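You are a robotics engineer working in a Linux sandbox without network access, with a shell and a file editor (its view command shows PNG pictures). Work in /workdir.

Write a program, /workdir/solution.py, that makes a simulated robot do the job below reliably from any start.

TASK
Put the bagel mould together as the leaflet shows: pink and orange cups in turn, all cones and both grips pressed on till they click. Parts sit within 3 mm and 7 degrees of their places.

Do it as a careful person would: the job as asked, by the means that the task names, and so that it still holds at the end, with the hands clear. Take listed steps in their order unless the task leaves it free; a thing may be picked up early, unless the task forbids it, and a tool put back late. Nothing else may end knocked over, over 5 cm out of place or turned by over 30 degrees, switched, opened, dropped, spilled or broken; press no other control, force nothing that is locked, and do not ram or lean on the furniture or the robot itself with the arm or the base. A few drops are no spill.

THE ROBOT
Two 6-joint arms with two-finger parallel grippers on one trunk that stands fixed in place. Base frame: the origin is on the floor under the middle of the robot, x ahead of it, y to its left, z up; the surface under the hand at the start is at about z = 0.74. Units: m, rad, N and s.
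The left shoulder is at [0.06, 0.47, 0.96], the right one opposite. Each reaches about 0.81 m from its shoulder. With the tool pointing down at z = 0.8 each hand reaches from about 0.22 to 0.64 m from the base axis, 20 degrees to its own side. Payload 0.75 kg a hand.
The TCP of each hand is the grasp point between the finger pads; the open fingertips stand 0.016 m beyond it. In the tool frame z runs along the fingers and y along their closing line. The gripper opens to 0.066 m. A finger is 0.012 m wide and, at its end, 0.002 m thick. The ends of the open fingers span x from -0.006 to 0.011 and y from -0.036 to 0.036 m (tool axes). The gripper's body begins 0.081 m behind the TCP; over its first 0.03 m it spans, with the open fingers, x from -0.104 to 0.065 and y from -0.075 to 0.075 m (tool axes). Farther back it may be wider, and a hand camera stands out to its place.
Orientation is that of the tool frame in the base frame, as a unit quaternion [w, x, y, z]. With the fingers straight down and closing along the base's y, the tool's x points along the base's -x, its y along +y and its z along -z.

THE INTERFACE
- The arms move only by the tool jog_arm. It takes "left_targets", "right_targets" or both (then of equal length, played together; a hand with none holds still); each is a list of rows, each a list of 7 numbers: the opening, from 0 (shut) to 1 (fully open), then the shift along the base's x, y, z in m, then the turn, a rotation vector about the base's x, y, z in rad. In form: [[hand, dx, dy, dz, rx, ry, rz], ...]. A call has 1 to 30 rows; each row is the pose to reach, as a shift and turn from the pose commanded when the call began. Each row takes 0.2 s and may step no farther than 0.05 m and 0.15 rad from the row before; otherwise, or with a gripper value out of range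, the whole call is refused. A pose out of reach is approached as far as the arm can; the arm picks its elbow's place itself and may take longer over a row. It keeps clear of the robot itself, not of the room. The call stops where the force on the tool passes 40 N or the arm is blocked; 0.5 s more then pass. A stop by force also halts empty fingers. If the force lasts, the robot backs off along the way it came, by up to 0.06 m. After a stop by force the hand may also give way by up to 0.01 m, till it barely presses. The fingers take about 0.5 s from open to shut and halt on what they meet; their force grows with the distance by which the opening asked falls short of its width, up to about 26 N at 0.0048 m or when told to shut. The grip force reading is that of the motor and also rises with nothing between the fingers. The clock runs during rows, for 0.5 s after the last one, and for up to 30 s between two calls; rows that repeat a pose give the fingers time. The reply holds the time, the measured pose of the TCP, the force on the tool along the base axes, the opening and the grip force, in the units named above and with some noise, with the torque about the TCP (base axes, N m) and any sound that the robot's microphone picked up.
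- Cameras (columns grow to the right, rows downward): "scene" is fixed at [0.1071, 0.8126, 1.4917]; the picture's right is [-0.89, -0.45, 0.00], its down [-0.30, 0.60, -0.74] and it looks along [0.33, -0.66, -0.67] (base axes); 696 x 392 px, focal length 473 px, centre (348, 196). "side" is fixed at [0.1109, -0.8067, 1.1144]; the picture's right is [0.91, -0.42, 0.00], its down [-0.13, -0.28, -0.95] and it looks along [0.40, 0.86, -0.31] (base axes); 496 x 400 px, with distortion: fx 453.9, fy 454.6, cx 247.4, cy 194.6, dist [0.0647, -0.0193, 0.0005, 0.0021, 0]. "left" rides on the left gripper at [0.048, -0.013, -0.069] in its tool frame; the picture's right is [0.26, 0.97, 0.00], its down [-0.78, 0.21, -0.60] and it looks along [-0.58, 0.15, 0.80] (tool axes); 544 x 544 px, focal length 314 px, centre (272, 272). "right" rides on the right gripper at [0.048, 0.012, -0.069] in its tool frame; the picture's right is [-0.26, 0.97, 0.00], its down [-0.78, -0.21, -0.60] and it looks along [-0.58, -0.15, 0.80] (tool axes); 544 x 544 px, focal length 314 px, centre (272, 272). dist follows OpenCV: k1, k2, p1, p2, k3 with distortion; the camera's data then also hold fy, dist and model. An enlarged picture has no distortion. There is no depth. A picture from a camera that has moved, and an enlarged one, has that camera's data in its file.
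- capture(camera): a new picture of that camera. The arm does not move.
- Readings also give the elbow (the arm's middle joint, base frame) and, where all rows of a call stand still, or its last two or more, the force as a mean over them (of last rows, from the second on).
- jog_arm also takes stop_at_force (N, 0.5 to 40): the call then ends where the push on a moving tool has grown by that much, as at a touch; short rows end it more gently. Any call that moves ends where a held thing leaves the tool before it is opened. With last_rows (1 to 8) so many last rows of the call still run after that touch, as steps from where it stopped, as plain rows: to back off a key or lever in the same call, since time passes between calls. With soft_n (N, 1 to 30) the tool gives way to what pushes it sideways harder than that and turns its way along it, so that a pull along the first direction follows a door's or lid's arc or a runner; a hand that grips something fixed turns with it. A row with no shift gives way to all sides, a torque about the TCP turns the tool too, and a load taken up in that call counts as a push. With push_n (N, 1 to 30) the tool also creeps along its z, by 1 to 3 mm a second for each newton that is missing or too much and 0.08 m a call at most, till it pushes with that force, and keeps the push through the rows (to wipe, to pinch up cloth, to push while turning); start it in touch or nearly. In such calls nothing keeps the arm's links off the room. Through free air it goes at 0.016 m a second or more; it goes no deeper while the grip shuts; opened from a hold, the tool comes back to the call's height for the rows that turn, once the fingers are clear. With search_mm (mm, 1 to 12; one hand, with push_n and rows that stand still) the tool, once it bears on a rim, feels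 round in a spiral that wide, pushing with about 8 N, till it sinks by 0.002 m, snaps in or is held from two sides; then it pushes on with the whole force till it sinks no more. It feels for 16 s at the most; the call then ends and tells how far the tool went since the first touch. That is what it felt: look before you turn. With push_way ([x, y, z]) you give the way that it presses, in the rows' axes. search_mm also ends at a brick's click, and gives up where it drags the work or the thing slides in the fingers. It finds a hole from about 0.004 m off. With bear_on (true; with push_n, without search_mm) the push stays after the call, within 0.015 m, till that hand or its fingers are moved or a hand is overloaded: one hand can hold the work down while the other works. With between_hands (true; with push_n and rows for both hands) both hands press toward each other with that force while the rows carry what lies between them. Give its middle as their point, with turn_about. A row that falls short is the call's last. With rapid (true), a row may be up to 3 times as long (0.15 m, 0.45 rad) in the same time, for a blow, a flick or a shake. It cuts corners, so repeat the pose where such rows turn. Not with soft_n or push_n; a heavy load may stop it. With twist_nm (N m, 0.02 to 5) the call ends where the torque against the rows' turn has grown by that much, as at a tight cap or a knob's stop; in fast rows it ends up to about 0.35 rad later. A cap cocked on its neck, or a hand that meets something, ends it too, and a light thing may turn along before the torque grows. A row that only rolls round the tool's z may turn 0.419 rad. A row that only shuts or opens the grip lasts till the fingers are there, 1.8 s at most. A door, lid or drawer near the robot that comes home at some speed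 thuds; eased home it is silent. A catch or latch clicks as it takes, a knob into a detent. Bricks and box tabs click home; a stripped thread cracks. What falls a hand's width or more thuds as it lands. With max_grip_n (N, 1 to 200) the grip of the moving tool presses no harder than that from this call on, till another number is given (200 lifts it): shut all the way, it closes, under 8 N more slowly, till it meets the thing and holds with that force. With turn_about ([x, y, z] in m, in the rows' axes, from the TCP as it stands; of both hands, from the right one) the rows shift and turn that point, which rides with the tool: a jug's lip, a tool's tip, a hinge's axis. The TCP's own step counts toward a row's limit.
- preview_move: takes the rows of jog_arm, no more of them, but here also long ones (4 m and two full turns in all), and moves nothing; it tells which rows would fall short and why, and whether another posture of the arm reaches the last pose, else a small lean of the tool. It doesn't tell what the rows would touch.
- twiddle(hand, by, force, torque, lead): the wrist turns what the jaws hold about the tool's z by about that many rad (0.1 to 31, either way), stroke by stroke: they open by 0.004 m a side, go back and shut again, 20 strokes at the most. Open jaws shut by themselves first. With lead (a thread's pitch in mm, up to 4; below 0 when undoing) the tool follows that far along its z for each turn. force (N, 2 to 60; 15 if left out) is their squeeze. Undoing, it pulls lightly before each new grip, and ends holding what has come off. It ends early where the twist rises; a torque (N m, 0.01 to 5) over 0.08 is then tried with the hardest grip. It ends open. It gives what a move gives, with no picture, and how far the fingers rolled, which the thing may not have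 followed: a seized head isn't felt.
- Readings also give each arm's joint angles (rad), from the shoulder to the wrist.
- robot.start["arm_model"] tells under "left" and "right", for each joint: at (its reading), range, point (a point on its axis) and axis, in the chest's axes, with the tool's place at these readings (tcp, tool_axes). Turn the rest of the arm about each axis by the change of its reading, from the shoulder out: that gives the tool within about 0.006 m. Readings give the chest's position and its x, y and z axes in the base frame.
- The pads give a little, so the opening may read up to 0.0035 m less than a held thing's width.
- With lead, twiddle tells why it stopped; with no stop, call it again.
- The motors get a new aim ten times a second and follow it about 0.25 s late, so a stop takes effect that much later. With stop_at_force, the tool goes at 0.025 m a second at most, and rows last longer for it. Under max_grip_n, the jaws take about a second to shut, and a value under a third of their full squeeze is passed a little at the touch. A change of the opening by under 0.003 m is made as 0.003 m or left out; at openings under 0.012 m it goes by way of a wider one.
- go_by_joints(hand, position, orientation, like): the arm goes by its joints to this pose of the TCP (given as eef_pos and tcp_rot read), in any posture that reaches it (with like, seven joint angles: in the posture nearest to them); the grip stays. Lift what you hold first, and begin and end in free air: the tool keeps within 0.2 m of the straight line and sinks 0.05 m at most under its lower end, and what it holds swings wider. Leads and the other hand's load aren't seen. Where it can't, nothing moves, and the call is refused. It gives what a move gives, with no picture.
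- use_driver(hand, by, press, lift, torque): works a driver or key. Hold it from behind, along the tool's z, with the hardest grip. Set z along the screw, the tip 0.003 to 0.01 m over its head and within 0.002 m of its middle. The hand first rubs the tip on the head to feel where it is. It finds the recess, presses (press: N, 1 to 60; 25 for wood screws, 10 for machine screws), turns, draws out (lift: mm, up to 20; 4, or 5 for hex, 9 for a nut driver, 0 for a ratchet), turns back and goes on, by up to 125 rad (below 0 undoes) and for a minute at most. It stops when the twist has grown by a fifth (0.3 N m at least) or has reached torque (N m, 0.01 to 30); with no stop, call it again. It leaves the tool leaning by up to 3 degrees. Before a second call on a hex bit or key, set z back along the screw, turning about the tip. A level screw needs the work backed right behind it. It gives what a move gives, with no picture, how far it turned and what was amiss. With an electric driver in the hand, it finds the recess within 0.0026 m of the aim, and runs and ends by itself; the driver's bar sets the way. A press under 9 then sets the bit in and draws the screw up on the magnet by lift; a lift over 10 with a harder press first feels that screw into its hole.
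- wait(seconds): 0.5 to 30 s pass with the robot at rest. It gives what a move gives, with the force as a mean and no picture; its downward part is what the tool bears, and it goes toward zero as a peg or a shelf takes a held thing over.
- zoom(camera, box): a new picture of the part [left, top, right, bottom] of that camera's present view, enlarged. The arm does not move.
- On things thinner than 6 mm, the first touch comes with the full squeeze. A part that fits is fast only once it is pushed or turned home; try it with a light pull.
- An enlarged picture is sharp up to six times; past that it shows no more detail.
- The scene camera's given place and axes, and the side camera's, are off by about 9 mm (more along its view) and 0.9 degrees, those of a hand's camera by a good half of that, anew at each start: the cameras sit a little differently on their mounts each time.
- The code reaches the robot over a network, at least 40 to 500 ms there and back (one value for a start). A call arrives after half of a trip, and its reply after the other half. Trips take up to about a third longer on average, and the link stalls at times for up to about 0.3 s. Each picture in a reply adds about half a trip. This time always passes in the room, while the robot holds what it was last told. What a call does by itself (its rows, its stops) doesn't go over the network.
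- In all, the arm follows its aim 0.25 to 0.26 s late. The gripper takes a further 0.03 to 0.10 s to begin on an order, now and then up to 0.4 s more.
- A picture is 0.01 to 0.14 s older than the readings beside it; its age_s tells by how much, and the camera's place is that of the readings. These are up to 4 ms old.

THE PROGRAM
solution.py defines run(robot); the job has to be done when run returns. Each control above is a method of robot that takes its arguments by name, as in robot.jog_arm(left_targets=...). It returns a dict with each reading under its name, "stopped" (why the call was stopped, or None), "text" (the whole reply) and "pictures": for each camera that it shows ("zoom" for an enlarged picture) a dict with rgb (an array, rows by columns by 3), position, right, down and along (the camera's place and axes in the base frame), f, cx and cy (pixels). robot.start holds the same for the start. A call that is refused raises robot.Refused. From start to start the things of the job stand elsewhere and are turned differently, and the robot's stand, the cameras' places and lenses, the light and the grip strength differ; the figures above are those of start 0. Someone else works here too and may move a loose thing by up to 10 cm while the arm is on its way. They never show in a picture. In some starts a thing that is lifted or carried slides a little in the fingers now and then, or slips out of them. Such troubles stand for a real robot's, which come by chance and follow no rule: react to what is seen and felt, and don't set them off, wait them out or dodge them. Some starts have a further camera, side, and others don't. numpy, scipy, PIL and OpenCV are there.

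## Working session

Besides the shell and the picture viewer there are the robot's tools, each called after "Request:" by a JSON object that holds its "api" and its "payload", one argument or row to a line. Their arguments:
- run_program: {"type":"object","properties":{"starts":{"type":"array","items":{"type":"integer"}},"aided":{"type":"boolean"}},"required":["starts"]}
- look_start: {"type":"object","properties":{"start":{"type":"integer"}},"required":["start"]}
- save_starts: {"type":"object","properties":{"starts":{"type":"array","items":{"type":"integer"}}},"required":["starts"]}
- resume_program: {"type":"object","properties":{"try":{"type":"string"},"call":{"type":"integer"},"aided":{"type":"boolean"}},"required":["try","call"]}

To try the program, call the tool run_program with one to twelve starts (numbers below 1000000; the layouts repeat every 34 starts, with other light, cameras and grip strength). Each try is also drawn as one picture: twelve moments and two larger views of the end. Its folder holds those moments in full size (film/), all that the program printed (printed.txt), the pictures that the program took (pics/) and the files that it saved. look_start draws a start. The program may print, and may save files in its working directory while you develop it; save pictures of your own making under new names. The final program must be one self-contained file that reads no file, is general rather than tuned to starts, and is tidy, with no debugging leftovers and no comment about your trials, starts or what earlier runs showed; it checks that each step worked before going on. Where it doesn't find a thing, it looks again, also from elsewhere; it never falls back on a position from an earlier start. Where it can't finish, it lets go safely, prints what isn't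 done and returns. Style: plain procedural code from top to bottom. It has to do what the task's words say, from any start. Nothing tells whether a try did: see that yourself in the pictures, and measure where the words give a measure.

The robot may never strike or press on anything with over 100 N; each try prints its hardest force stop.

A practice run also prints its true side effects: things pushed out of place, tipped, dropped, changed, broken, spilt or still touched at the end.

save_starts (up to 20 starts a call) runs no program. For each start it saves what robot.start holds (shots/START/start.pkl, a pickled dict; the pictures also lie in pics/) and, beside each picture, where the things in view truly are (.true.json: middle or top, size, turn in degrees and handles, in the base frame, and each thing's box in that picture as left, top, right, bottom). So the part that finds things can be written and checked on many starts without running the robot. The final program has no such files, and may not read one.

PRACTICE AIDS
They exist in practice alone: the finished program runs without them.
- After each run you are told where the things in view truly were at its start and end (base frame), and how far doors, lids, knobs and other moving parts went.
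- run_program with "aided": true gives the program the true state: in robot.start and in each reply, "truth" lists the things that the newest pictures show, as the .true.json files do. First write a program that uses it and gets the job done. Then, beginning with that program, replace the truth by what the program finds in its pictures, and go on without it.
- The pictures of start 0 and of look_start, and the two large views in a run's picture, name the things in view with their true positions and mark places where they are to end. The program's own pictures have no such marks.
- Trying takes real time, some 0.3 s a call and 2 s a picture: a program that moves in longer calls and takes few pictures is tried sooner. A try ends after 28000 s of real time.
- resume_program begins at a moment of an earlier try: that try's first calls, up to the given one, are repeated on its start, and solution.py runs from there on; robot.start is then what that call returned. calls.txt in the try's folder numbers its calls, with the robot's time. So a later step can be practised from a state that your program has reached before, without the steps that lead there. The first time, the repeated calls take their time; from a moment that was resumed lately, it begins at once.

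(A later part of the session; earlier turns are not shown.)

View /workdir/v/scenes0.jpg

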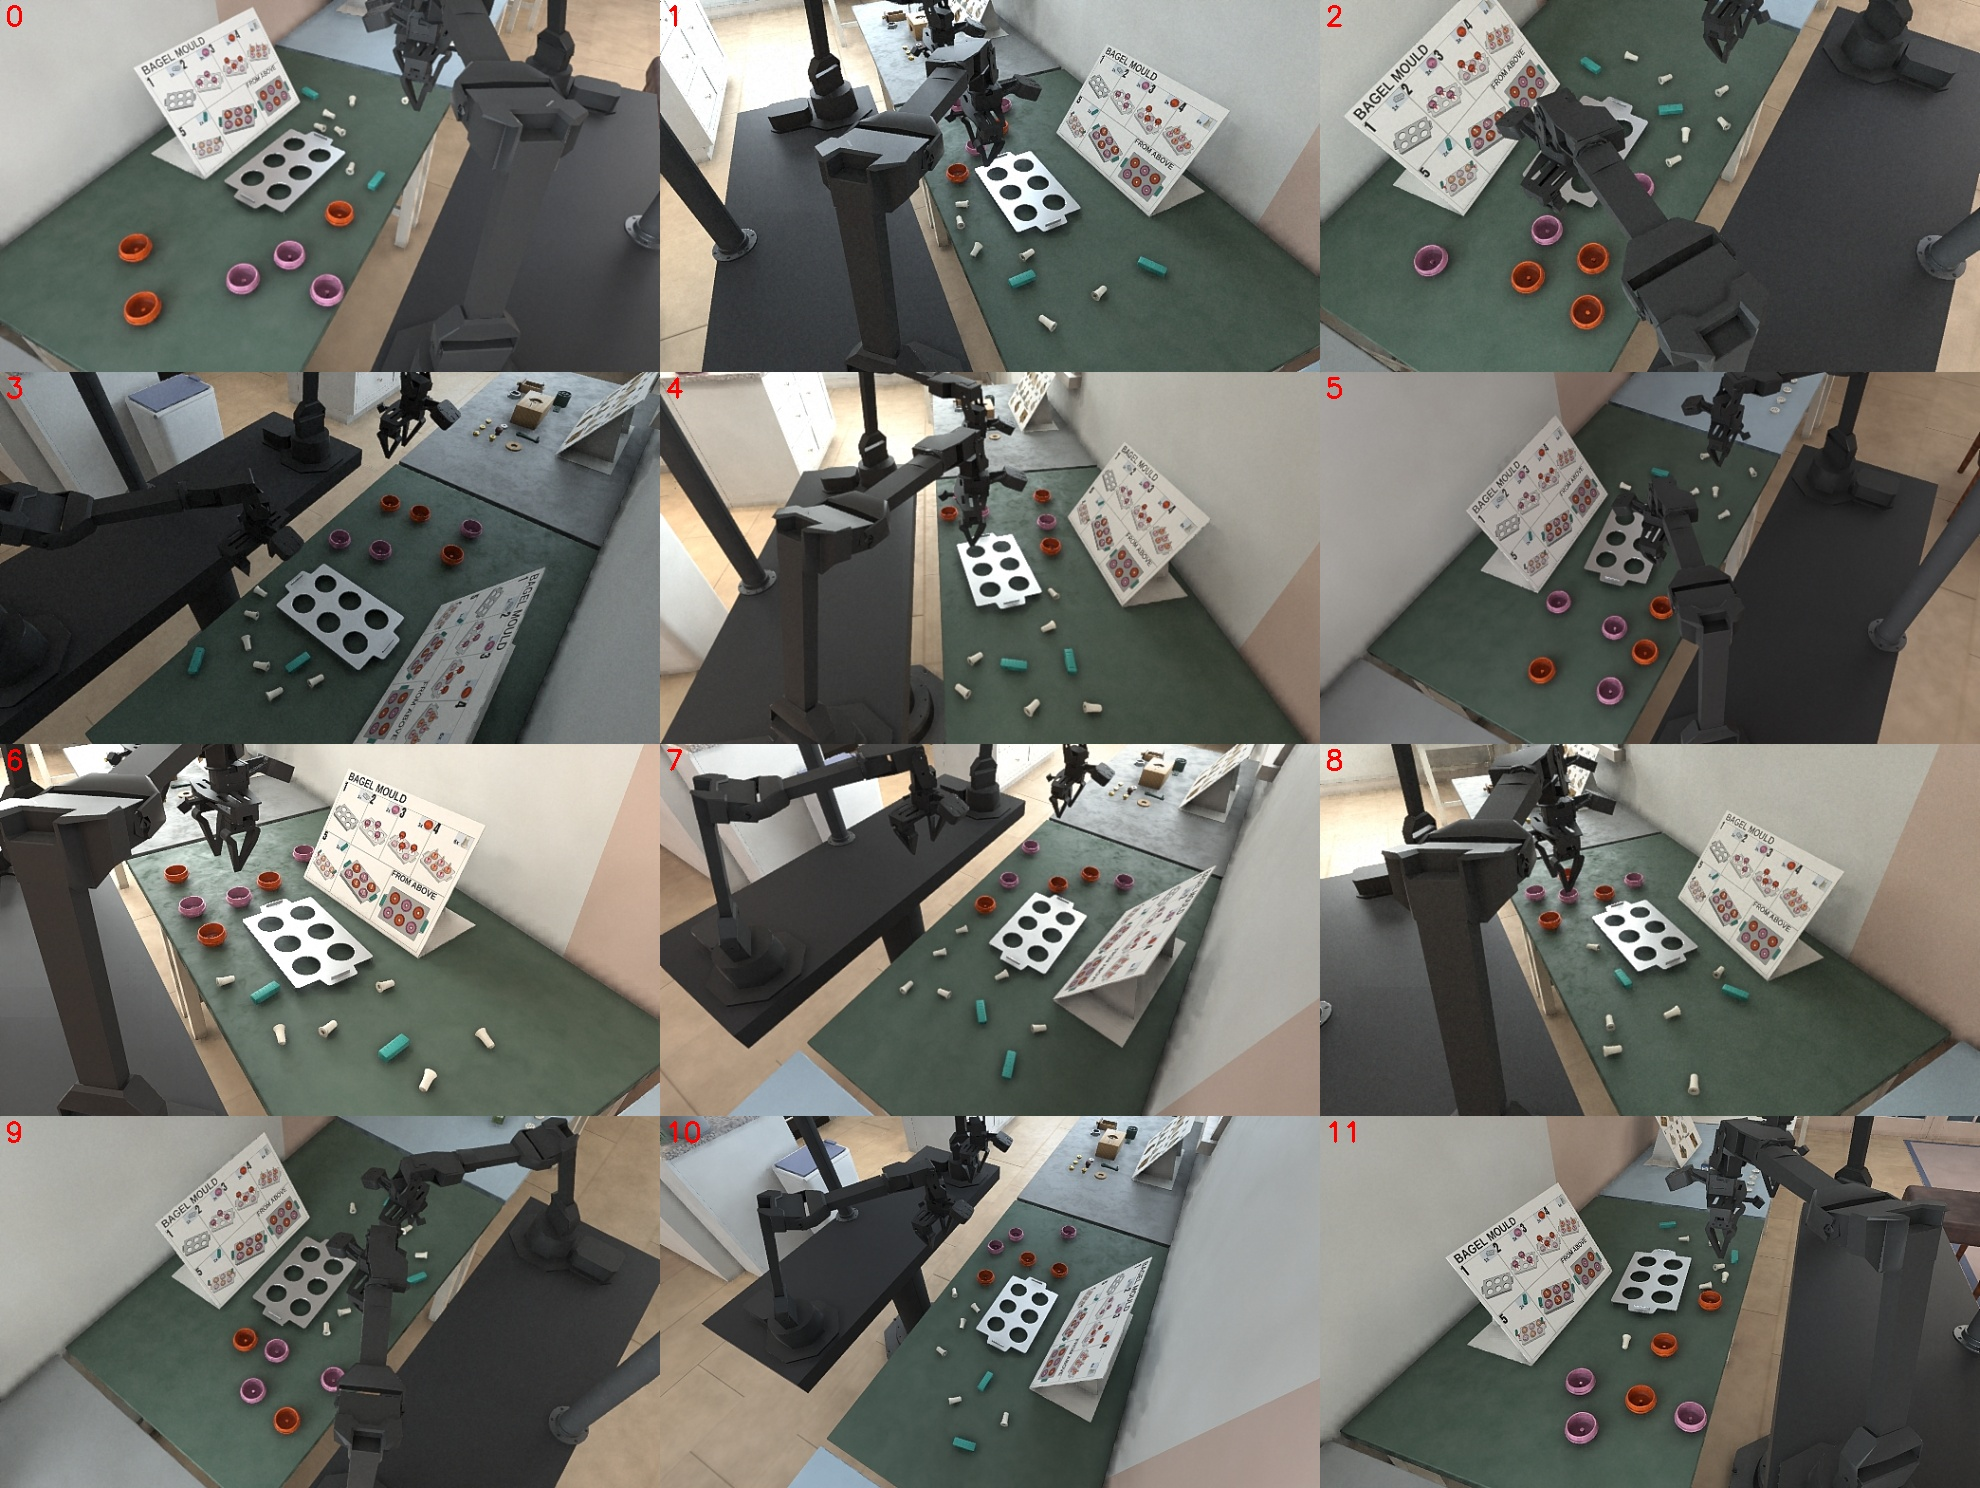

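View /workdir/v/scenes1.jpg

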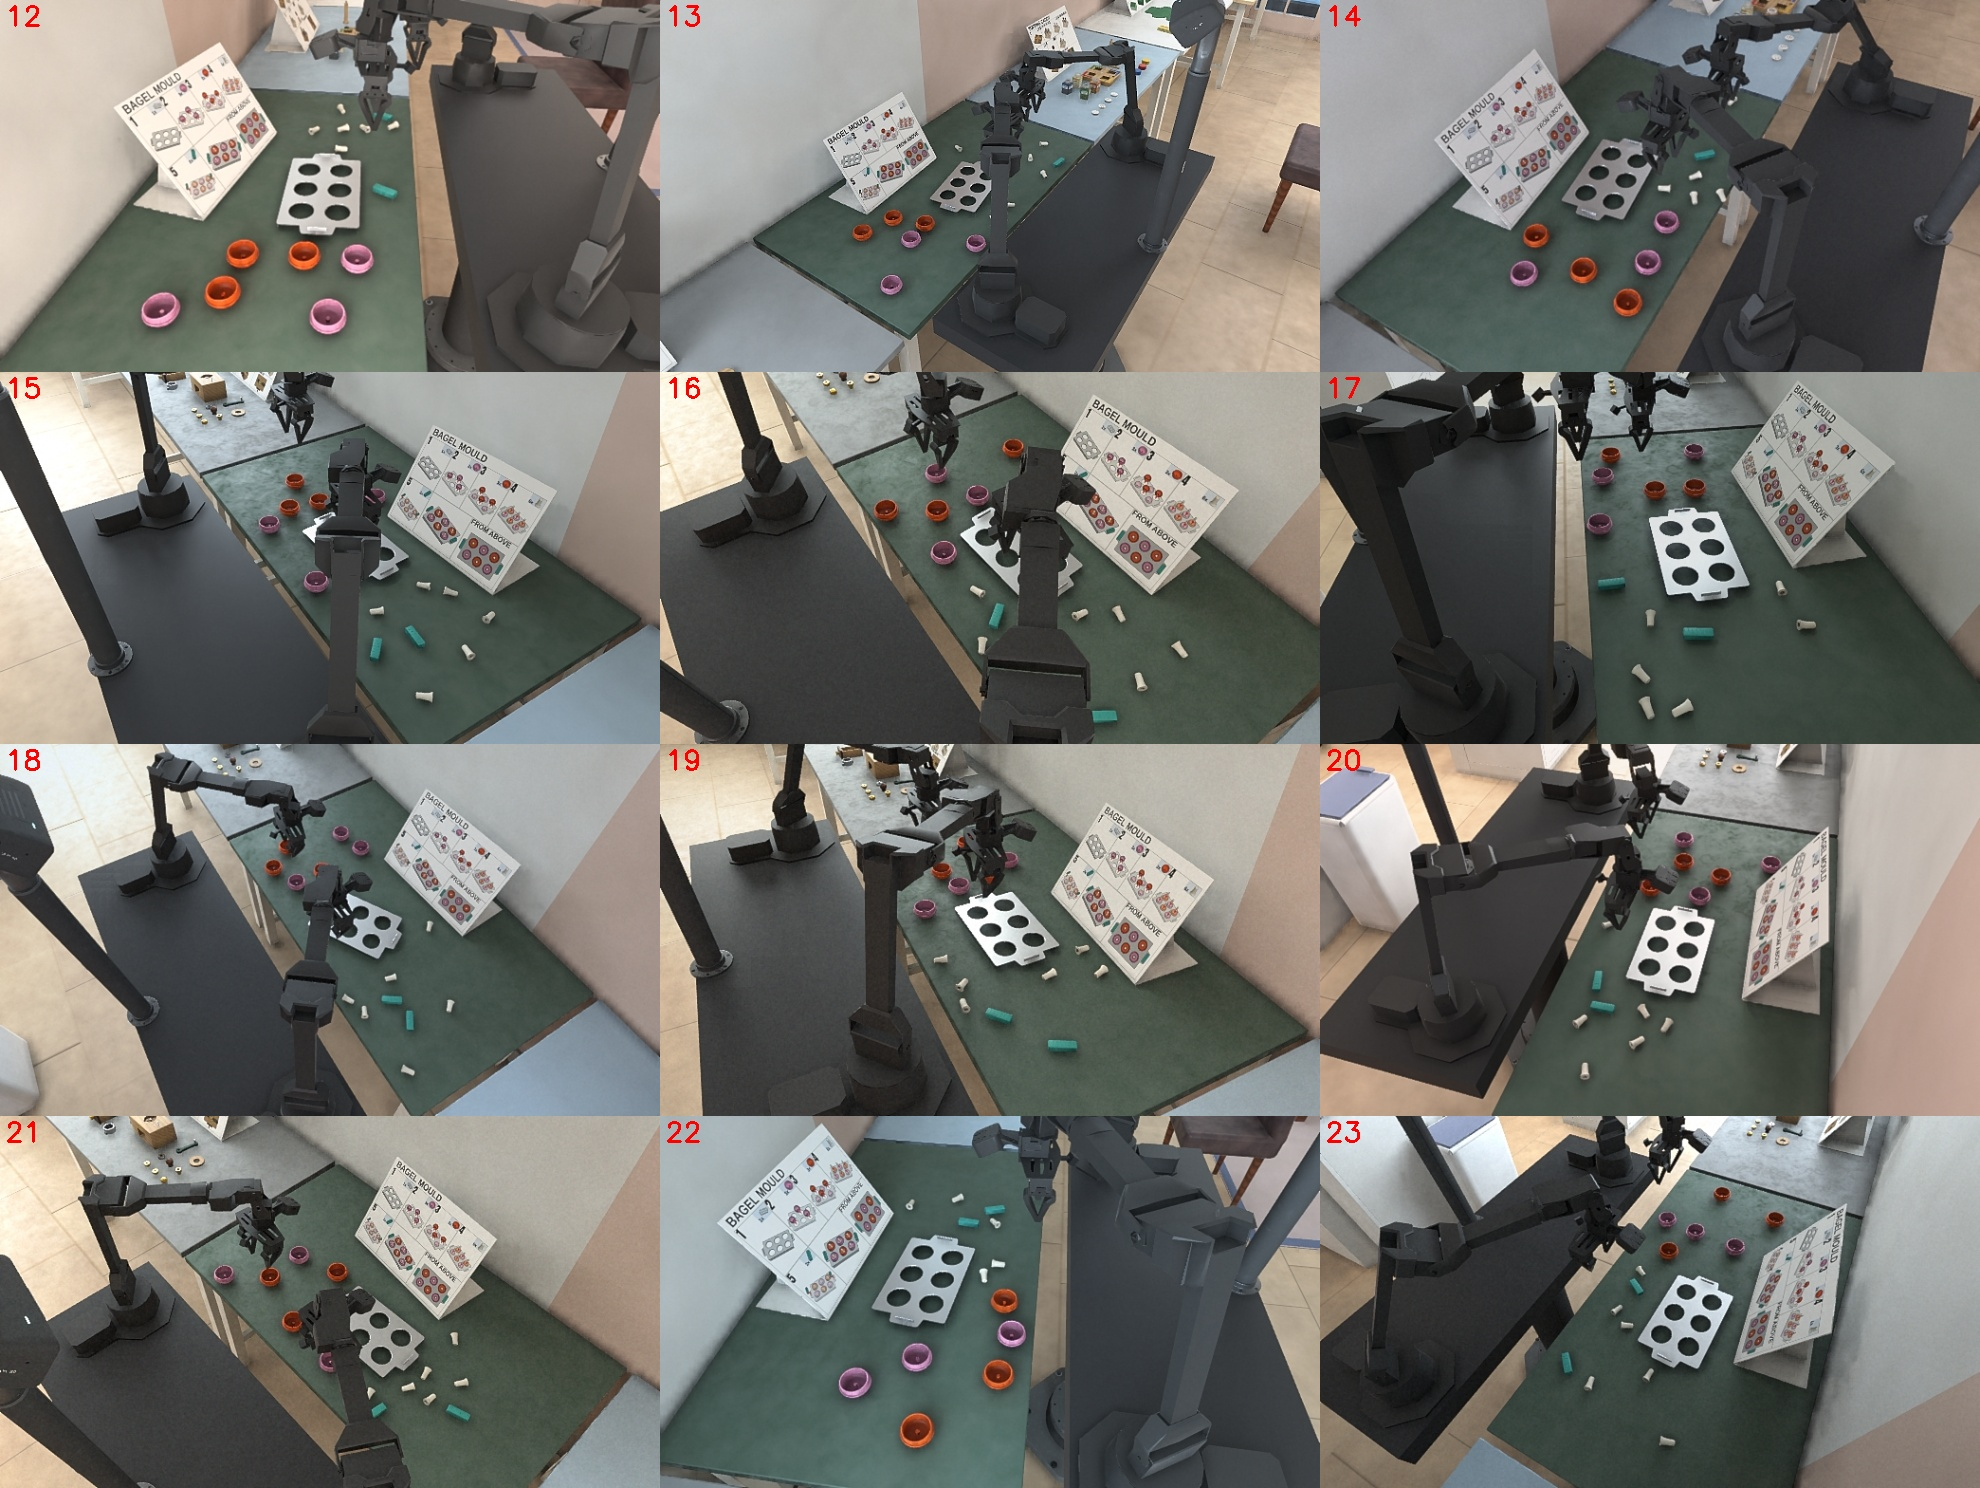

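View /workdir/v/scenes2.jpg

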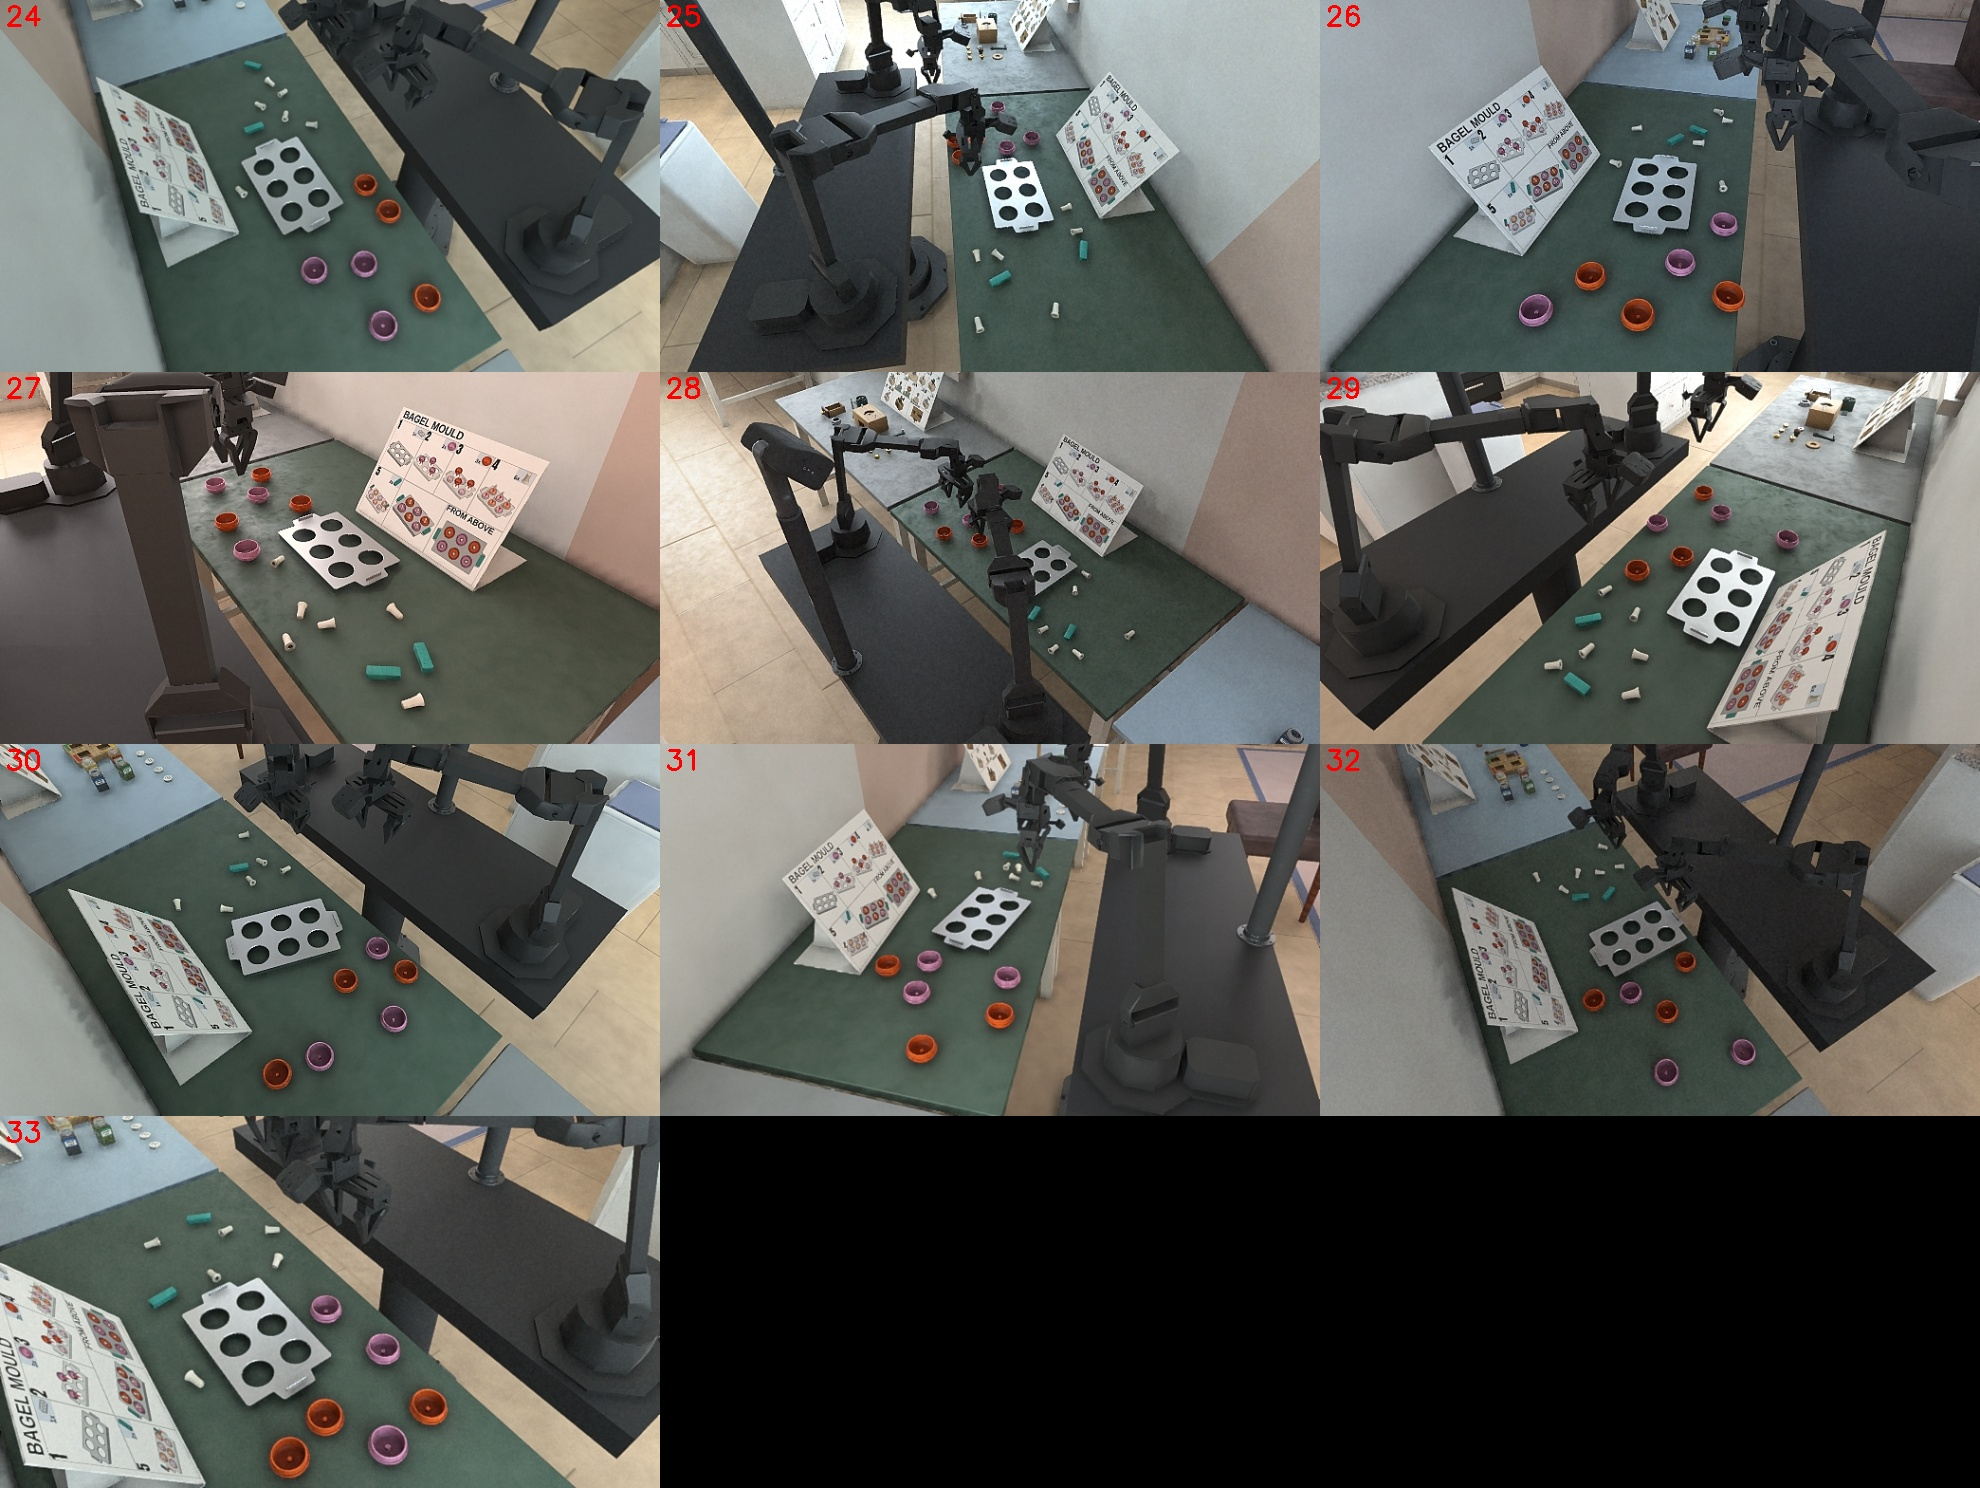

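```bash
cd /workdir; python3 -c "
import json, numpy as np, cv2, glob
def things(i):
    T=[]
    for f in glob.glob(f'shots/{i}/pics/*.true.json'):
        for t in json.load(open(f))['things']:
            if not any(u['name']==t['name'] and u['centre']==t['centre'] for u in T): T.append(t)
    return T
img=np.full((900,1500,3),255,np.uint8)
def px(p): return (int(750-p[1]*1100),int(950-p[0]*1100))
col={'mould frame':(90,90,90),'pink ring cup':(255,100,255),'orange ring cup':(0,120,255),'centre cone':(0,0,0),'end grip':(160,160,0)}
for i in range(34):
    T=things(i)
    fr=[t for t in T if t['name']=='mould frame'][0]
    print(i,len(T),fr['centre'],fr['yaw'],fr['size'], set(t['name'] for t in T)-set(col), sorted(set((t['tilt'],t['centre'][2]) for t in T if t['name']=='centre cone')), [(t['tilt'],t['yaw']) for t in T if t['name']=='end grip'], set(t['tilt'] for t in T if 'cup' in t['name']))
    for t in T:
        cv2.circle(img,px(t['centre']),5,col.get(t['name'],(0,255,0)),-1)
    a=np.radians(fr['yaw']); d=np.array([np.cos(a),np.sin(a)])*.16
    cv2.line(img,px(np.array(fr['centre'][:2])-d),px(np.array(fr['centre'][:2])+d),(150,150,150),1)
for x in np.arange(.1,.9,.1):
    cv2.line(img,px((x,.7)),px((x,-.7)),(230,230,230)); cv2.putText(img,f'{x:.1f}',px((x,.67)),0,.5,(0,0,0))
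for y in np.arange(-.6,.7,.1):
    cv2.line(img,px((0,y)),px((.9,y)),(230,230,230)); cv2.putText(img,f'{y:.1f}',px((.07,y)),0,.5,(0,0,0))
for s in (1,-1):
    for r in (.5,.6,.7): cv2.circle(img,px((.06,.47*s)),int(r*1100),(255,0,0) if s>0 else (0,0,255))
cv2.imwrite('v/lay.png',img)
"
cat > solution.py <<'E'
import numpy as np
def run(robot):
    r=robot.zoom(camera='side',box=[290,75,496,270])
    print(r['text'])
    r=robot.zoom(camera='right',box=[250,330,450,544])
    r=robot.zoom(camera='right',box=[340,40,440,190])
    r=robot.zoom(camera='right',box=[230,230,330,330])
    r=robot.zoom(camera='left',box=[230,160,320,250])
    r=robot.zoom(camera='left',box=[200,260,300,360])
    print({k:(v if k!='rgb' else v.shape) for k,v in r['pictures']['zoom'].items()})
    r=robot.jog_arm(right_targets=[[1,0.04*k,0,0,0,0,0] for k in range(1,4)])
    print(r['text'], r.keys(), r['pictures'].keys())
    r=robot.capture(camera='right')
    print(r['text'], r.keys(), r['pictures'].keys())
    r=robot.wait(seconds=0.5)
    print(r['text'], r.keys(), r['pictures'].keys())
    print(dir(robot))
E
```

```text
0 15 [0.58, 0.071, 0.753] -98.0 [0.32, 0.184, 0.026] set() [(96, 0.748)] [(0, -5.0), (0, 70.0)] {0}
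1 15 [0.481, -0.013, 0.753] -87.0 [0.32, 0.184, 0.026] set() [(96, 0.748)] [(0, 92.0), (0, -146.0)] {0}
2 15 [0.545, 0.062, 0.753] 91.0 [0.32, 0.184, 0.026] set() [(96, 0.748)] [(0, -55.0), (0, -103.0)] {0}
3 16 [0.481, 0.082, 0.753] 178.0 [0.32, 0.184, 0.026] {'leaflet'} [(96, 0.748)] [(0, -13.0), (0, -146.0)] {0}
4 15 [0.415, 0.055, 0.753] 98.0 [0.32, 0.184, 0.026] set() [(96, 0.748)] [(0, 173.0), (0, 73.0)] {0}
5 15 [0.515, -0.036, 0.753] 101.0 [0.32, 0.184, 0.026] set() [(96, 0.748)] [(0, 149.0), (0, 96.0)] {0}
6 15 [0.495, -0.069, 0.753] -90.0 [0.32, 0.184, 0.026] set() [(96, 0.748)] [(0, -78.0), (0, 100.0)] {0}
7 16 [0.529, 0.092, 0.753] -91.0 [0.32, 0.184, 0.026] {'leaflet'} [(96, 0.748)] [(0, 42.0), (0, 20.0)] {0}
8 15 [0.518, 0.038, 0.753] -87.0 [0.32, 0.184, 0.026] set() [(96, 0.748)] [(0, -149.0), (0, 3.0)] {0}
9 15 [0.56, 0.015, 0.753] 94.0 [0.32, 0.184, 0.026] set() [(96, 0.748)] [(0, -28.0), (0, -170.0)] {0}
10 15 [0.585, -0.05, 0.753] -92.0 [0.32, 0.184, 0.026] set() [(96, 0.748)] [(0, -3.0), (0, -78.0)] {0}
11 15 [0.558, -0.106, 0.753] -84.0 [0.32, 0.184, 0.026] set() [(96, 0.748)] [(0, -170.0), (0, -60.0)] {0}
12 15 [0.476, 0.068, 0.753] 93.0 [0.32, 0.184, 0.026] set() [(96, 0.748)] [(0, -117.0), (0, -115.0)] {0}
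13 15 [0.502, -0.003, 0.753] 100.0 [0.32, 0.184, 0.026] set() [(96, 0.748)] [(0, 174.0), (0, 17.0)] {0}
14 15 [0.603, 0.147, 0.753] 97.0 [0.32, 0.184, 0.026] set() [(96, 0.748), (97, 0.748)] [(0, 78.0), (0, 136.0)] {0}
15 16 [0.483, 0.129, 0.753] 93.0 [0.32, 0.184, 0.026] {'leaflet'} [(96, 0.748)] [(0, 136.0), (0, -6.0)] {0}
16 15 [0.504, 0.065, 0.753] 93.0 [0.32, 0.184, 0.026] set() [(96, 0.748)] [(0, 56.0), (0, 127.0)] {0}
17 16 [0.506, -0.078, 0.753] -90.0 [0.32, 0.184, 0.026] {'leaflet'} [(96, 0.748)] [(0, -89.0), (0, -99.0)] {0}
18 15 [0.501, -0.012, 0.753] 118.0 [0.32, 0.184, 0.026] set() [(96, 0.748)] [(0, -125.0), (0, -35.0)] {0}
19 16 [0.495, -0.07, 0.753] -90.0 [0.32, 0.184, 0.026] {'leaflet'} [(96, 0.748)] [(0, -118.0), (0, -139.0)] {0}
20 15 [0.463, -0.067, 0.753] 89.0 [0.32, 0.184, 0.026] set() [(96, 0.748)] [(0, -87.0), (0, 12.0)] {0}
21 15 [0.54, 0.01, 0.753] -88.0 [0.32, 0.184, 0.026] set() [(96, 0.748)] [(0, 81.0), (0, -162.0)] {0}
22 15 [0.531, 0.011, 0.753] 83.0 [0.32, 0.184, 0.026] set() [(96, 0.748)] [(0, 84.0), (0, 109.0)] {0}
23 15 [0.555, 0.045, 0.753] 90.0 [0.32, 0.184, 0.026] set() [(96, 0.748)] [(0, -123.0), (0, -135.0)] {0}
24 15 [0.507, -0.018, 0.753] -86.0 [0.32, 0.184, 0.026] set() [(96, 0.748)] [(0, 41.0), (0, 89.0)] {0}
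25 15 [0.513, -0.122, 0.753] -88.0 [0.32, 0.184, 0.026] set() [(96, 0.748)] [(0, -67.0), (0, 159.0)] {0}
26 15 [0.53, -0.116, 0.753] 94.0 [0.32, 0.184, 0.026] set() [(96, 0.748)] [(0, 145.0), (0, 64.0)] {0}
27 15 [0.521, -0.057, 0.753] -92.0 [0.32, 0.184, 0.026] set() [(96, 0.748)] [(0, -128.0), (0, 153.0)] {0}
28 15 [0.514, -0.017, 0.753] -179.0 [0.32, 0.184, 0.026] set() [(96, 0.748)] [(0, 111.0), (0, -68.0)] {0}
29 15 [0.571, 0.061, 0.753] -88.0 [0.32, 0.184, 0.026] set() [(96, 0.748)] [(0, 135.0), (0, -93.0)] {0}
30 15 [0.461, 0.005, 0.753] 156.0 [0.32, 0.184, 0.026] set() [(96, 0.748)] [(0, -117.0), (0, -88.0)] {0}
31 15 [0.501, -0.043, 0.753] 76.0 [0.32, 0.184, 0.026] set() [(96, 0.748)] [(0, -141.0), (0, -96.0)] {0}
32 15 [0.411, 0.033, 0.753] -178.0 [0.32, 0.184, 0.026] set() [(96, 0.748)] [(0, 121.0), (0, -115.0)] {0}
33 15 [0.495, 0.03, 0.753] -90.0 [0.32, 0.184, 0.026] set() [(96, 0.748)] [(0, -83.0), (0, -115.0)] {0}
```

View /workdir/v/lay.png

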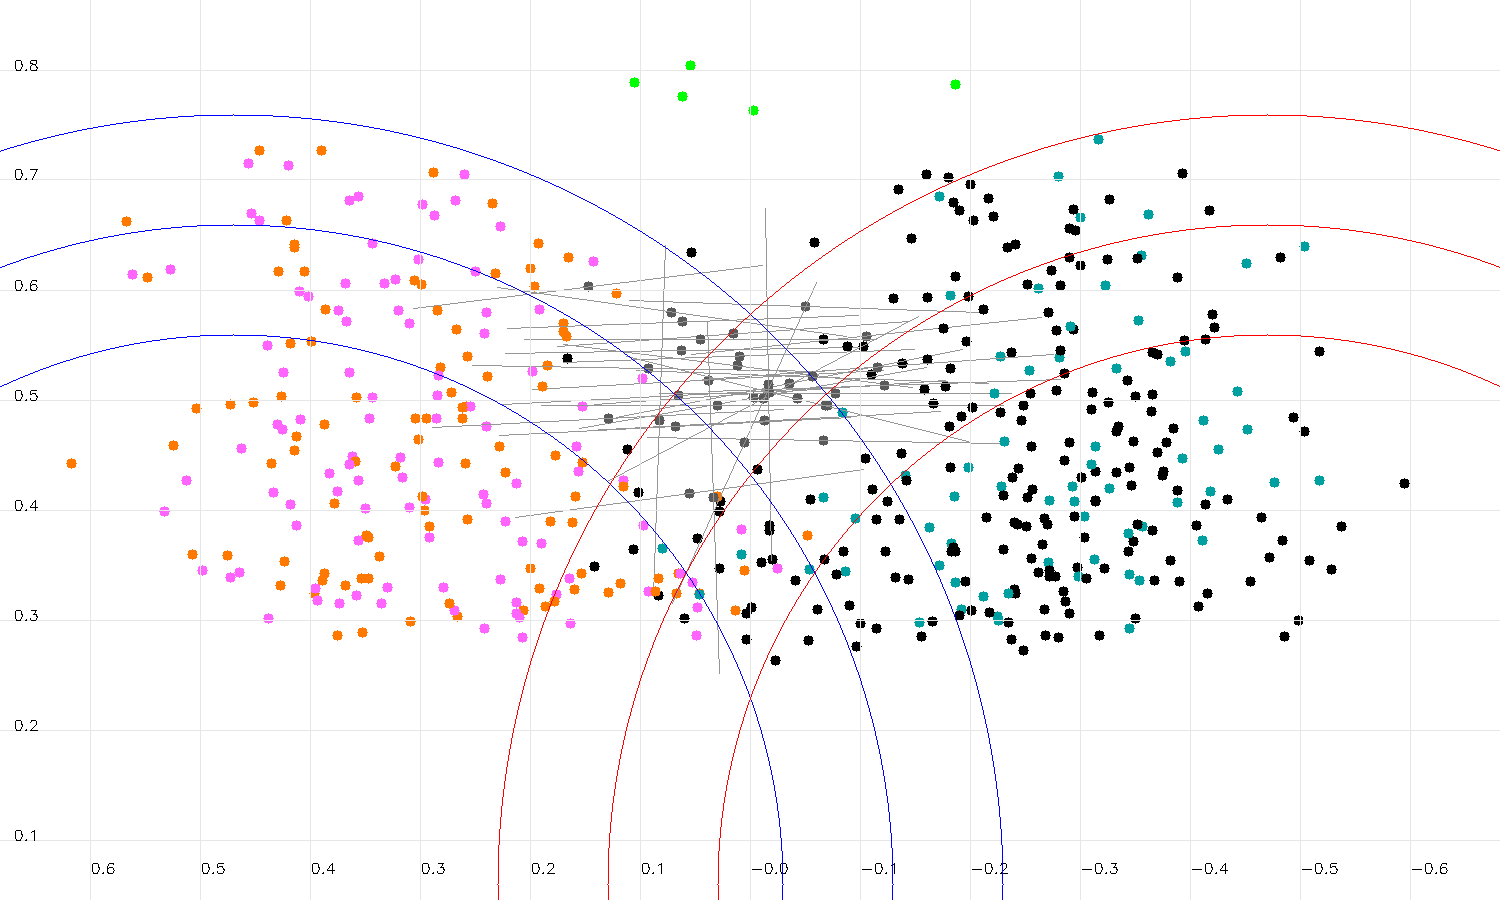

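Request:
{"api": "run_program", "payload": {
  "starts": [0],
  "aided": true
}}

```text
start 0: the program ran to its end; ended at 6 s after 9 calls; force stops 0; side effects: none; picture: runs/003_start0/film.png
truly, at the start (base frame, m): mould frame middle [0.58, 0.071, 0.753], turned -98.0 degrees; pink ring cup middle [0.322, 0.358, 0.754], turned -102.0 degrees; orange ring cup middle [0.727, 0.446, 0.754], turned 180.0 degrees; pink ring cup middle [0.482, 0.409, 0.754], turned 108.0 degrees; orange ring cup middle [0.611, 0.548, 0.754], turned -124.0 degrees; pink ring cup middle [0.43, 0.316, 0.754], turned 93.0 degrees; orange ring cup middle [0.389, 0.161, 0.754], turned -56.0 degrees; centre cone middle [0.594, -0.199, 0.748], turned 176.0 degrees; centre cone middle [0.437, -0.007, 0.748], turned -77.0 degrees; centre cone middle [0.418, -0.389, 0.748], turned -95.0 degrees; centre cone middle [0.564, -0.294, 0.748], turned 112.0 degrees; centre cone middle [0.533, -0.139, 0.748], turned -27.0 degrees; centre cone middle [0.592, -0.13, 0.748], turned -12.0 degrees; end grip middle [0.36, 0.008, 0.748], turned -5.0 degrees; end grip middle [0.703, -0.28, 0.748], turned 70.0 degrees
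truly, at the end (base frame, m): mould frame middle [0.58, 0.071, 0.753], turned -98.0 degrees; pink ring cup middle [0.322, 0.358, 0.754], turned -102.0 degrees; orange ring cup middle [0.727, 0.446, 0.754], turned 180.0 degrees; pink ring cup middle [0.482, 0.409, 0.754], turned 108.0 degrees; orange ring cup middle [0.611, 0.548, 0.754], turned -124.0 degrees; pink ring cup middle [0.43, 0.316, 0.754], turned 93.0 degrees; orange ring cup middle [0.389, 0.161, 0.754], turned -56.0 degrees; centre cone middle [0.594, -0.199, 0.748], turned 176.0 degrees; centre cone middle [0.437, -0.007, 0.748], turned -77.0 degrees; centre cone middle [0.418, -0.389, 0.748], turned -95.0 degrees; centre cone middle [0.564, -0.294, 0.748], turned 112.0 degrees; centre cone middle [0.533, -0.139, 0.748], turned -27.0 degrees; centre cone middle [0.592, -0.13, 0.748], turned -12.0 degrees; end grip middle [0.36, 0.008, 0.748], turned -5.0 degrees; end grip middle [0.703, -0.28, 0.748], turned 70.0 degrees; leaflet middle [0.823, -0.023, 0.873], turned -95.0 degrees
 is stretched; short by 0.008 m and 0.0 rad)
right joints allow a turn about the tool's z of: [2.269, -3.665]
chest position: [-0.0002, -0.0001, 0.9599]
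chest axes: [[1.0, 0.0, 0.0], [0.0, 1.0, 0.0], [0.0, 0.0, 1.0]] dict_keys(['stopped', 'text', 'time_s', 'left_eef_pos', 'left_tcp_rot', 'left_force', 'left_wrist_torque', 'left_finger_gap', 'left_grasp_force', 'left_joint angles', 'left_elbow', 'right_eef_pos', 'right_tcp_rot', 'right_force', 'right_wrist_torque', 'right_finger_gap', 'right_grasp_force', 'right_joint angles', 'right_elbow', 'right hand out of reach, approached as far as the arm can', "right joints allow a turn about the tool's z of", 'chest position', 'chest axes', 'truth', 'pictures']) dict_keys([])
taken dict_keys(['stopped', 'text', 'taken', 'truth', 'pictures']) dict_keys(['right'])
time_s: 6.2
left_eef_pos: [0.2598, 0.1293, 1.0877]
left_tcp_rot: [-0.003, 0.0, 1.0, 0.005]
left_force: [-0.4, -0.4, -0.3]
left_mean force: [0.02, 0.06, -0.24]
left_wrist_torque: [-0.01, -0.04, 0.03]
left_finger_gap: 0.0659
left_grasp_force: 0.1
left_joint angles: [1.04, 0.136, 0.0, 1.306, 0.0, 1.71, 1.04]
left_elbow: [0.1112, 0.3839, 1.2489]
right_eef_pos: [0.4531, -0.0949, 1.0278]
right_tcp_rot: [0.0, 0.0, 1.0, 0.0]
right_force: [-1.2, -1.2, 1.0]
right_mean force: [-0.72, -0.42, 0.35]
right_wrist_torque: [0.03, -0.02, 0.03]
right_finger_gap: 0.0659
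right_grasp_force: 0.0
right_joint angles: [0.763, 0.904, 0.0, 0.223, 0.0, 2.016, 0.763]
right_elbow: [0.2569, -0.2821, 1.0988]
chest position: [-0.0002, -0.0001, 0.9599]
chest axes: [[1.0, 0.0, 0.0], [0.0, 1.0, 0.0], [0.0, 0.0, 1.0]] dict_keys(['stopped', 'text', 'time_s', 'left_eef_pos', 'left_tcp_rot', 'left_force', 'left_mean force', 'left_wrist_torque', 'left_finger_gap', 'left_grasp_force', 'left_joint angles', 'left_elbow', 'right_eef_pos', 'right_tcp_rot', 'right_force', 'right_mean force', 'right_wrist_torque', 'right_finger_gap', 'right_grasp_force', 'right_joint angles', 'right_elbow', 'chest position', 'chest axes', 'truth', 'pictures']) dict_keys([])
['Refused', '__class__', '__delattr__', '__dict__', '__dir__', '__doc__', '__eq__', '__firstlineno__', '__format__', '__ge__', '__getattr__', '__getattribute__', '__getstate__', '__gt__', '__hash__', '__init__', '__init_subclass__', '__le__', '__lt__', '__module__', '__ne__', '__new__', '__reduce__', '__reduce_ex__', '__repr__', '__setattr__', '__sizeof__', '__static_attributes__', '__str__', '__subclasshook__', '__weakref__', '_answer', '_n', 'start']
```

```bash
cd /workdir; ls -R runs/003_start0 | head -50; cat runs/003_start0/printed.txt | head -60; cat runs/003_start0/calls.txt; python3 -c "
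import cv2,glob,numpy as np
fs=sorted(glob.glob('runs/003_start0/pics/*zoom*.png'))
print(fs)
ims=[cv2.imread(f) for f in fs]
print([i.shape for i in ims])
ims=[cv2.copyMakeBorder(i,0,700-i.shape[0],0,700-i.shape[1],0) for i in ims]
cv2.imwrite('v/a.jpg',np.vstack([np.hstack(ims[:3]),np.hstack(ims[3:6])]))
"
```

```text
runs/003_start0:
calls.txt
film
film.png
pics
printed.txt
solution.py

runs/003_start0/film:
00_0s.png
01_0s.png
02_0s.png
03_6s.png
04_6s.png
05_6s.png
06_6s.png
07_6s.png
08_6s.png
09_6s.png
10_6s.png
11_6s.png

runs/003_start0/pics:
000_left.json
000_left.png
000_right.json
000_right.png
000_scene.json
000_scene.png
000_side.json
000_side.png
001_zoom.json
001_zoom.png
002_zoom.json
002_zoom.png
003_zoom.json
003_zoom.png
004_zoom.json
004_zoom.png
005_zoom.json
005_zoom.png
006_zoom.json
006_zoom.png
008_right.json
008_right.png
2.03 times; it has an f, cx and cy of its own
{'position': array([0.2125, 0.1157, 1.158 ]), 'right': array([-0.2548,  0.967 ,  0.0116]), 'down': array([0.7781, 0.1979, 0.5962]), 'along': array([ 0.5742,  0.161 , -0.8028]), 'f': 1707.8, 'cx': 391.7, 'cy': 65.3, 'age_s': 0.032, 'rgb': (544, 544, 3)}
time_s: 4.4
left_eef_pos: [0.2598, 0.1293, 1.0877]
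left_tcp_rot: [-0.003, 0.0, 1.0, 0.005]
left_force: [0.8, -0.1, -0.4]
left_wrist_torque: [-0.01, -0.02, -0.01]
left_finger_gap: 0.0659
left_grasp_force: 0.0
left_joint angles: [1.04, 0.136, 0.0, 1.306, 0.0, 1.71, 1.04]
left_elbow: [0.1112, 0.3839, 1.2489]
right_eef_pos: [0.4522, -0.0952, 1.0263]
right_tcp_rot: [-0.002, 0.001, 1.0, -0.003]
right_force: [-2.1, -3.1, -1.1]
right_wrist_torque: [0.09, -0.14, -0.02]
right_finger_gap: 0.0659
right_grasp_force: 0.1
right_joint angles: [0.763, 0.887, 0.0, 0.262, 0.0, 2.0, 0.763]
right_elbow: [0.255, -0.283, 1.1029]
right hand out of reach, approached as far as the arm can: row 3 (row 3: the arm is stretched; short by 0.008 m and 0.0 rad)
right joints allow a turn about the tool's z of: [2.269, -3.665]
chest position: [-0.0002, -0.0001, 0.9599]
chest axes: [[1.0, 0.0, 0.0], [0.0, 1.0, 0.0], [0.0, 0.0, 1.0]] dict_keys(['stopped', 'text', 'time_s', 'left_eef_pos', 'left_tcp_rot', 'left_force', 'left_wrist_torque', 'left_finger_gap', 'left_grasp_force', 'left_joint angles', 'left_elbow', 'right_eef_pos', 'right_tcp_rot', 'right_force', 'right_wrist_torque', 'right_finger_gap', 'right_grasp_force', 'right_joint angles', 'right_elbow', 'right hand out of reach, approached as far as the arm can', "right joints allow a turn about the tool's z of", 'chest position', 'chest axes', 'truth', 'pictures']) dict_keys([])
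taken dict_keys(['stopped', 'text', 'taken', 'truth', 'pictures']) dict_keys(['right'])
time_s: 6.2
left_eef_pos: [0.2598, 0.1293, 1.0877]
left_tcp_rot: [-0.003, 0.0, 1.0, 0.005]
left_force: [-0.4, -0.4, -0.3]
left_mean force: [0.02, 0.06, -0.24]
left_wrist_torque: [-0.01, -0.04, 0.03]
left_finger_gap: 0.0659
left_grasp_force: 0.1
left_joint angles: [1.04, 0.136, 0.0, 1.306, 0.0, 1.71, 1.04]
left_elbow: [0.1112, 0.3839, 1.2489]
right_eef_pos: [0.4531, -0.0949, 1.0278]
right_tcp_rot: [0.0, 0.0, 1.0, 0.0]
right_force: [-1.2, -1.2, 1.0]
right_mean force: [-0.72, -0.42, 0.35]
right_wrist_torque: [0.03, -0.02, 0.03]
right_finger_gap: 0.0659
right_grasp_force: 0.0
right_joint angles: [0.763, 0.904, 0.0, 0.223, 0.0, 2.016, 0.763]
right_elbow: [0.2569, -0.2821, 1.0988]
chest position: [-0.0002, -0.0001, 0.9599]
chest axes: [[1.0, 0.0, 0.0], [0.0, 1.0, 0.0], [0.0, 0.0, 1.0]] dict_keys(['stopped', 'text', 'time_s', 'left_eef_pos', 'left_tcp_rot', 'left_force', 'left_mean force', 'left_wrist_torque', 'left_finger_gap', 'left_grasp_force', 'left_joint angles', 'left_elbow', 'right_eef_pos', 'right_tcp_rot', 'right_force', 'right_mean force', 'right_wrist_torque', 'right_finger_gap', 'right_grasp_force', 'right_joint angles', 'right_elbow', 'chest position', 'chest axes', 'truth', 'pictures']) dict_keys([])
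['Refused', '__class__', '__delattr__', '__dict__', '__dir__', '__doc__', '__eq__', '__firstlineno__', '__format__', '__ge__', '__getattr__', '__getattribute__', '__getstate__', '__gt__', '__hash__', '__init__', '__init_subclass__', '__le__', '__lt__', '__module__', '__ne__', '__new__', '__reduce__', '__reduce_ex__', '__repr__', '__setattr__', '__sizeof__', '__static_attributes__', '__str__', '__subclasshook__', '__weakref__', '_answer', '_n', 'start']
1 0.2 s zoom
2 0.7 s zoom
3 1.2 s zoom
4 1.7 s zoom
5 2.2 s zoom
6 2.7 s zoom
7 4.4 s jog_arm
8 4.7 s capture
9 6.2 s wait
['runs/003_start0/pics/001_zoom.png', 'runs/003_start0/pics/002_zoom.png', 'runs/003_start0/pics/003_zoom.png', 'runs/003_start0/pics/004_zoom.png', 'runs/003_start0/pics/005_zoom.png', 'runs/003_start0/pics/006_zoom.png']
[(394, 496, 3), (544, 544, 3), (544, 544, 3), (544, 544, 3), (544, 544, 3), (544, 544, 3)]
```

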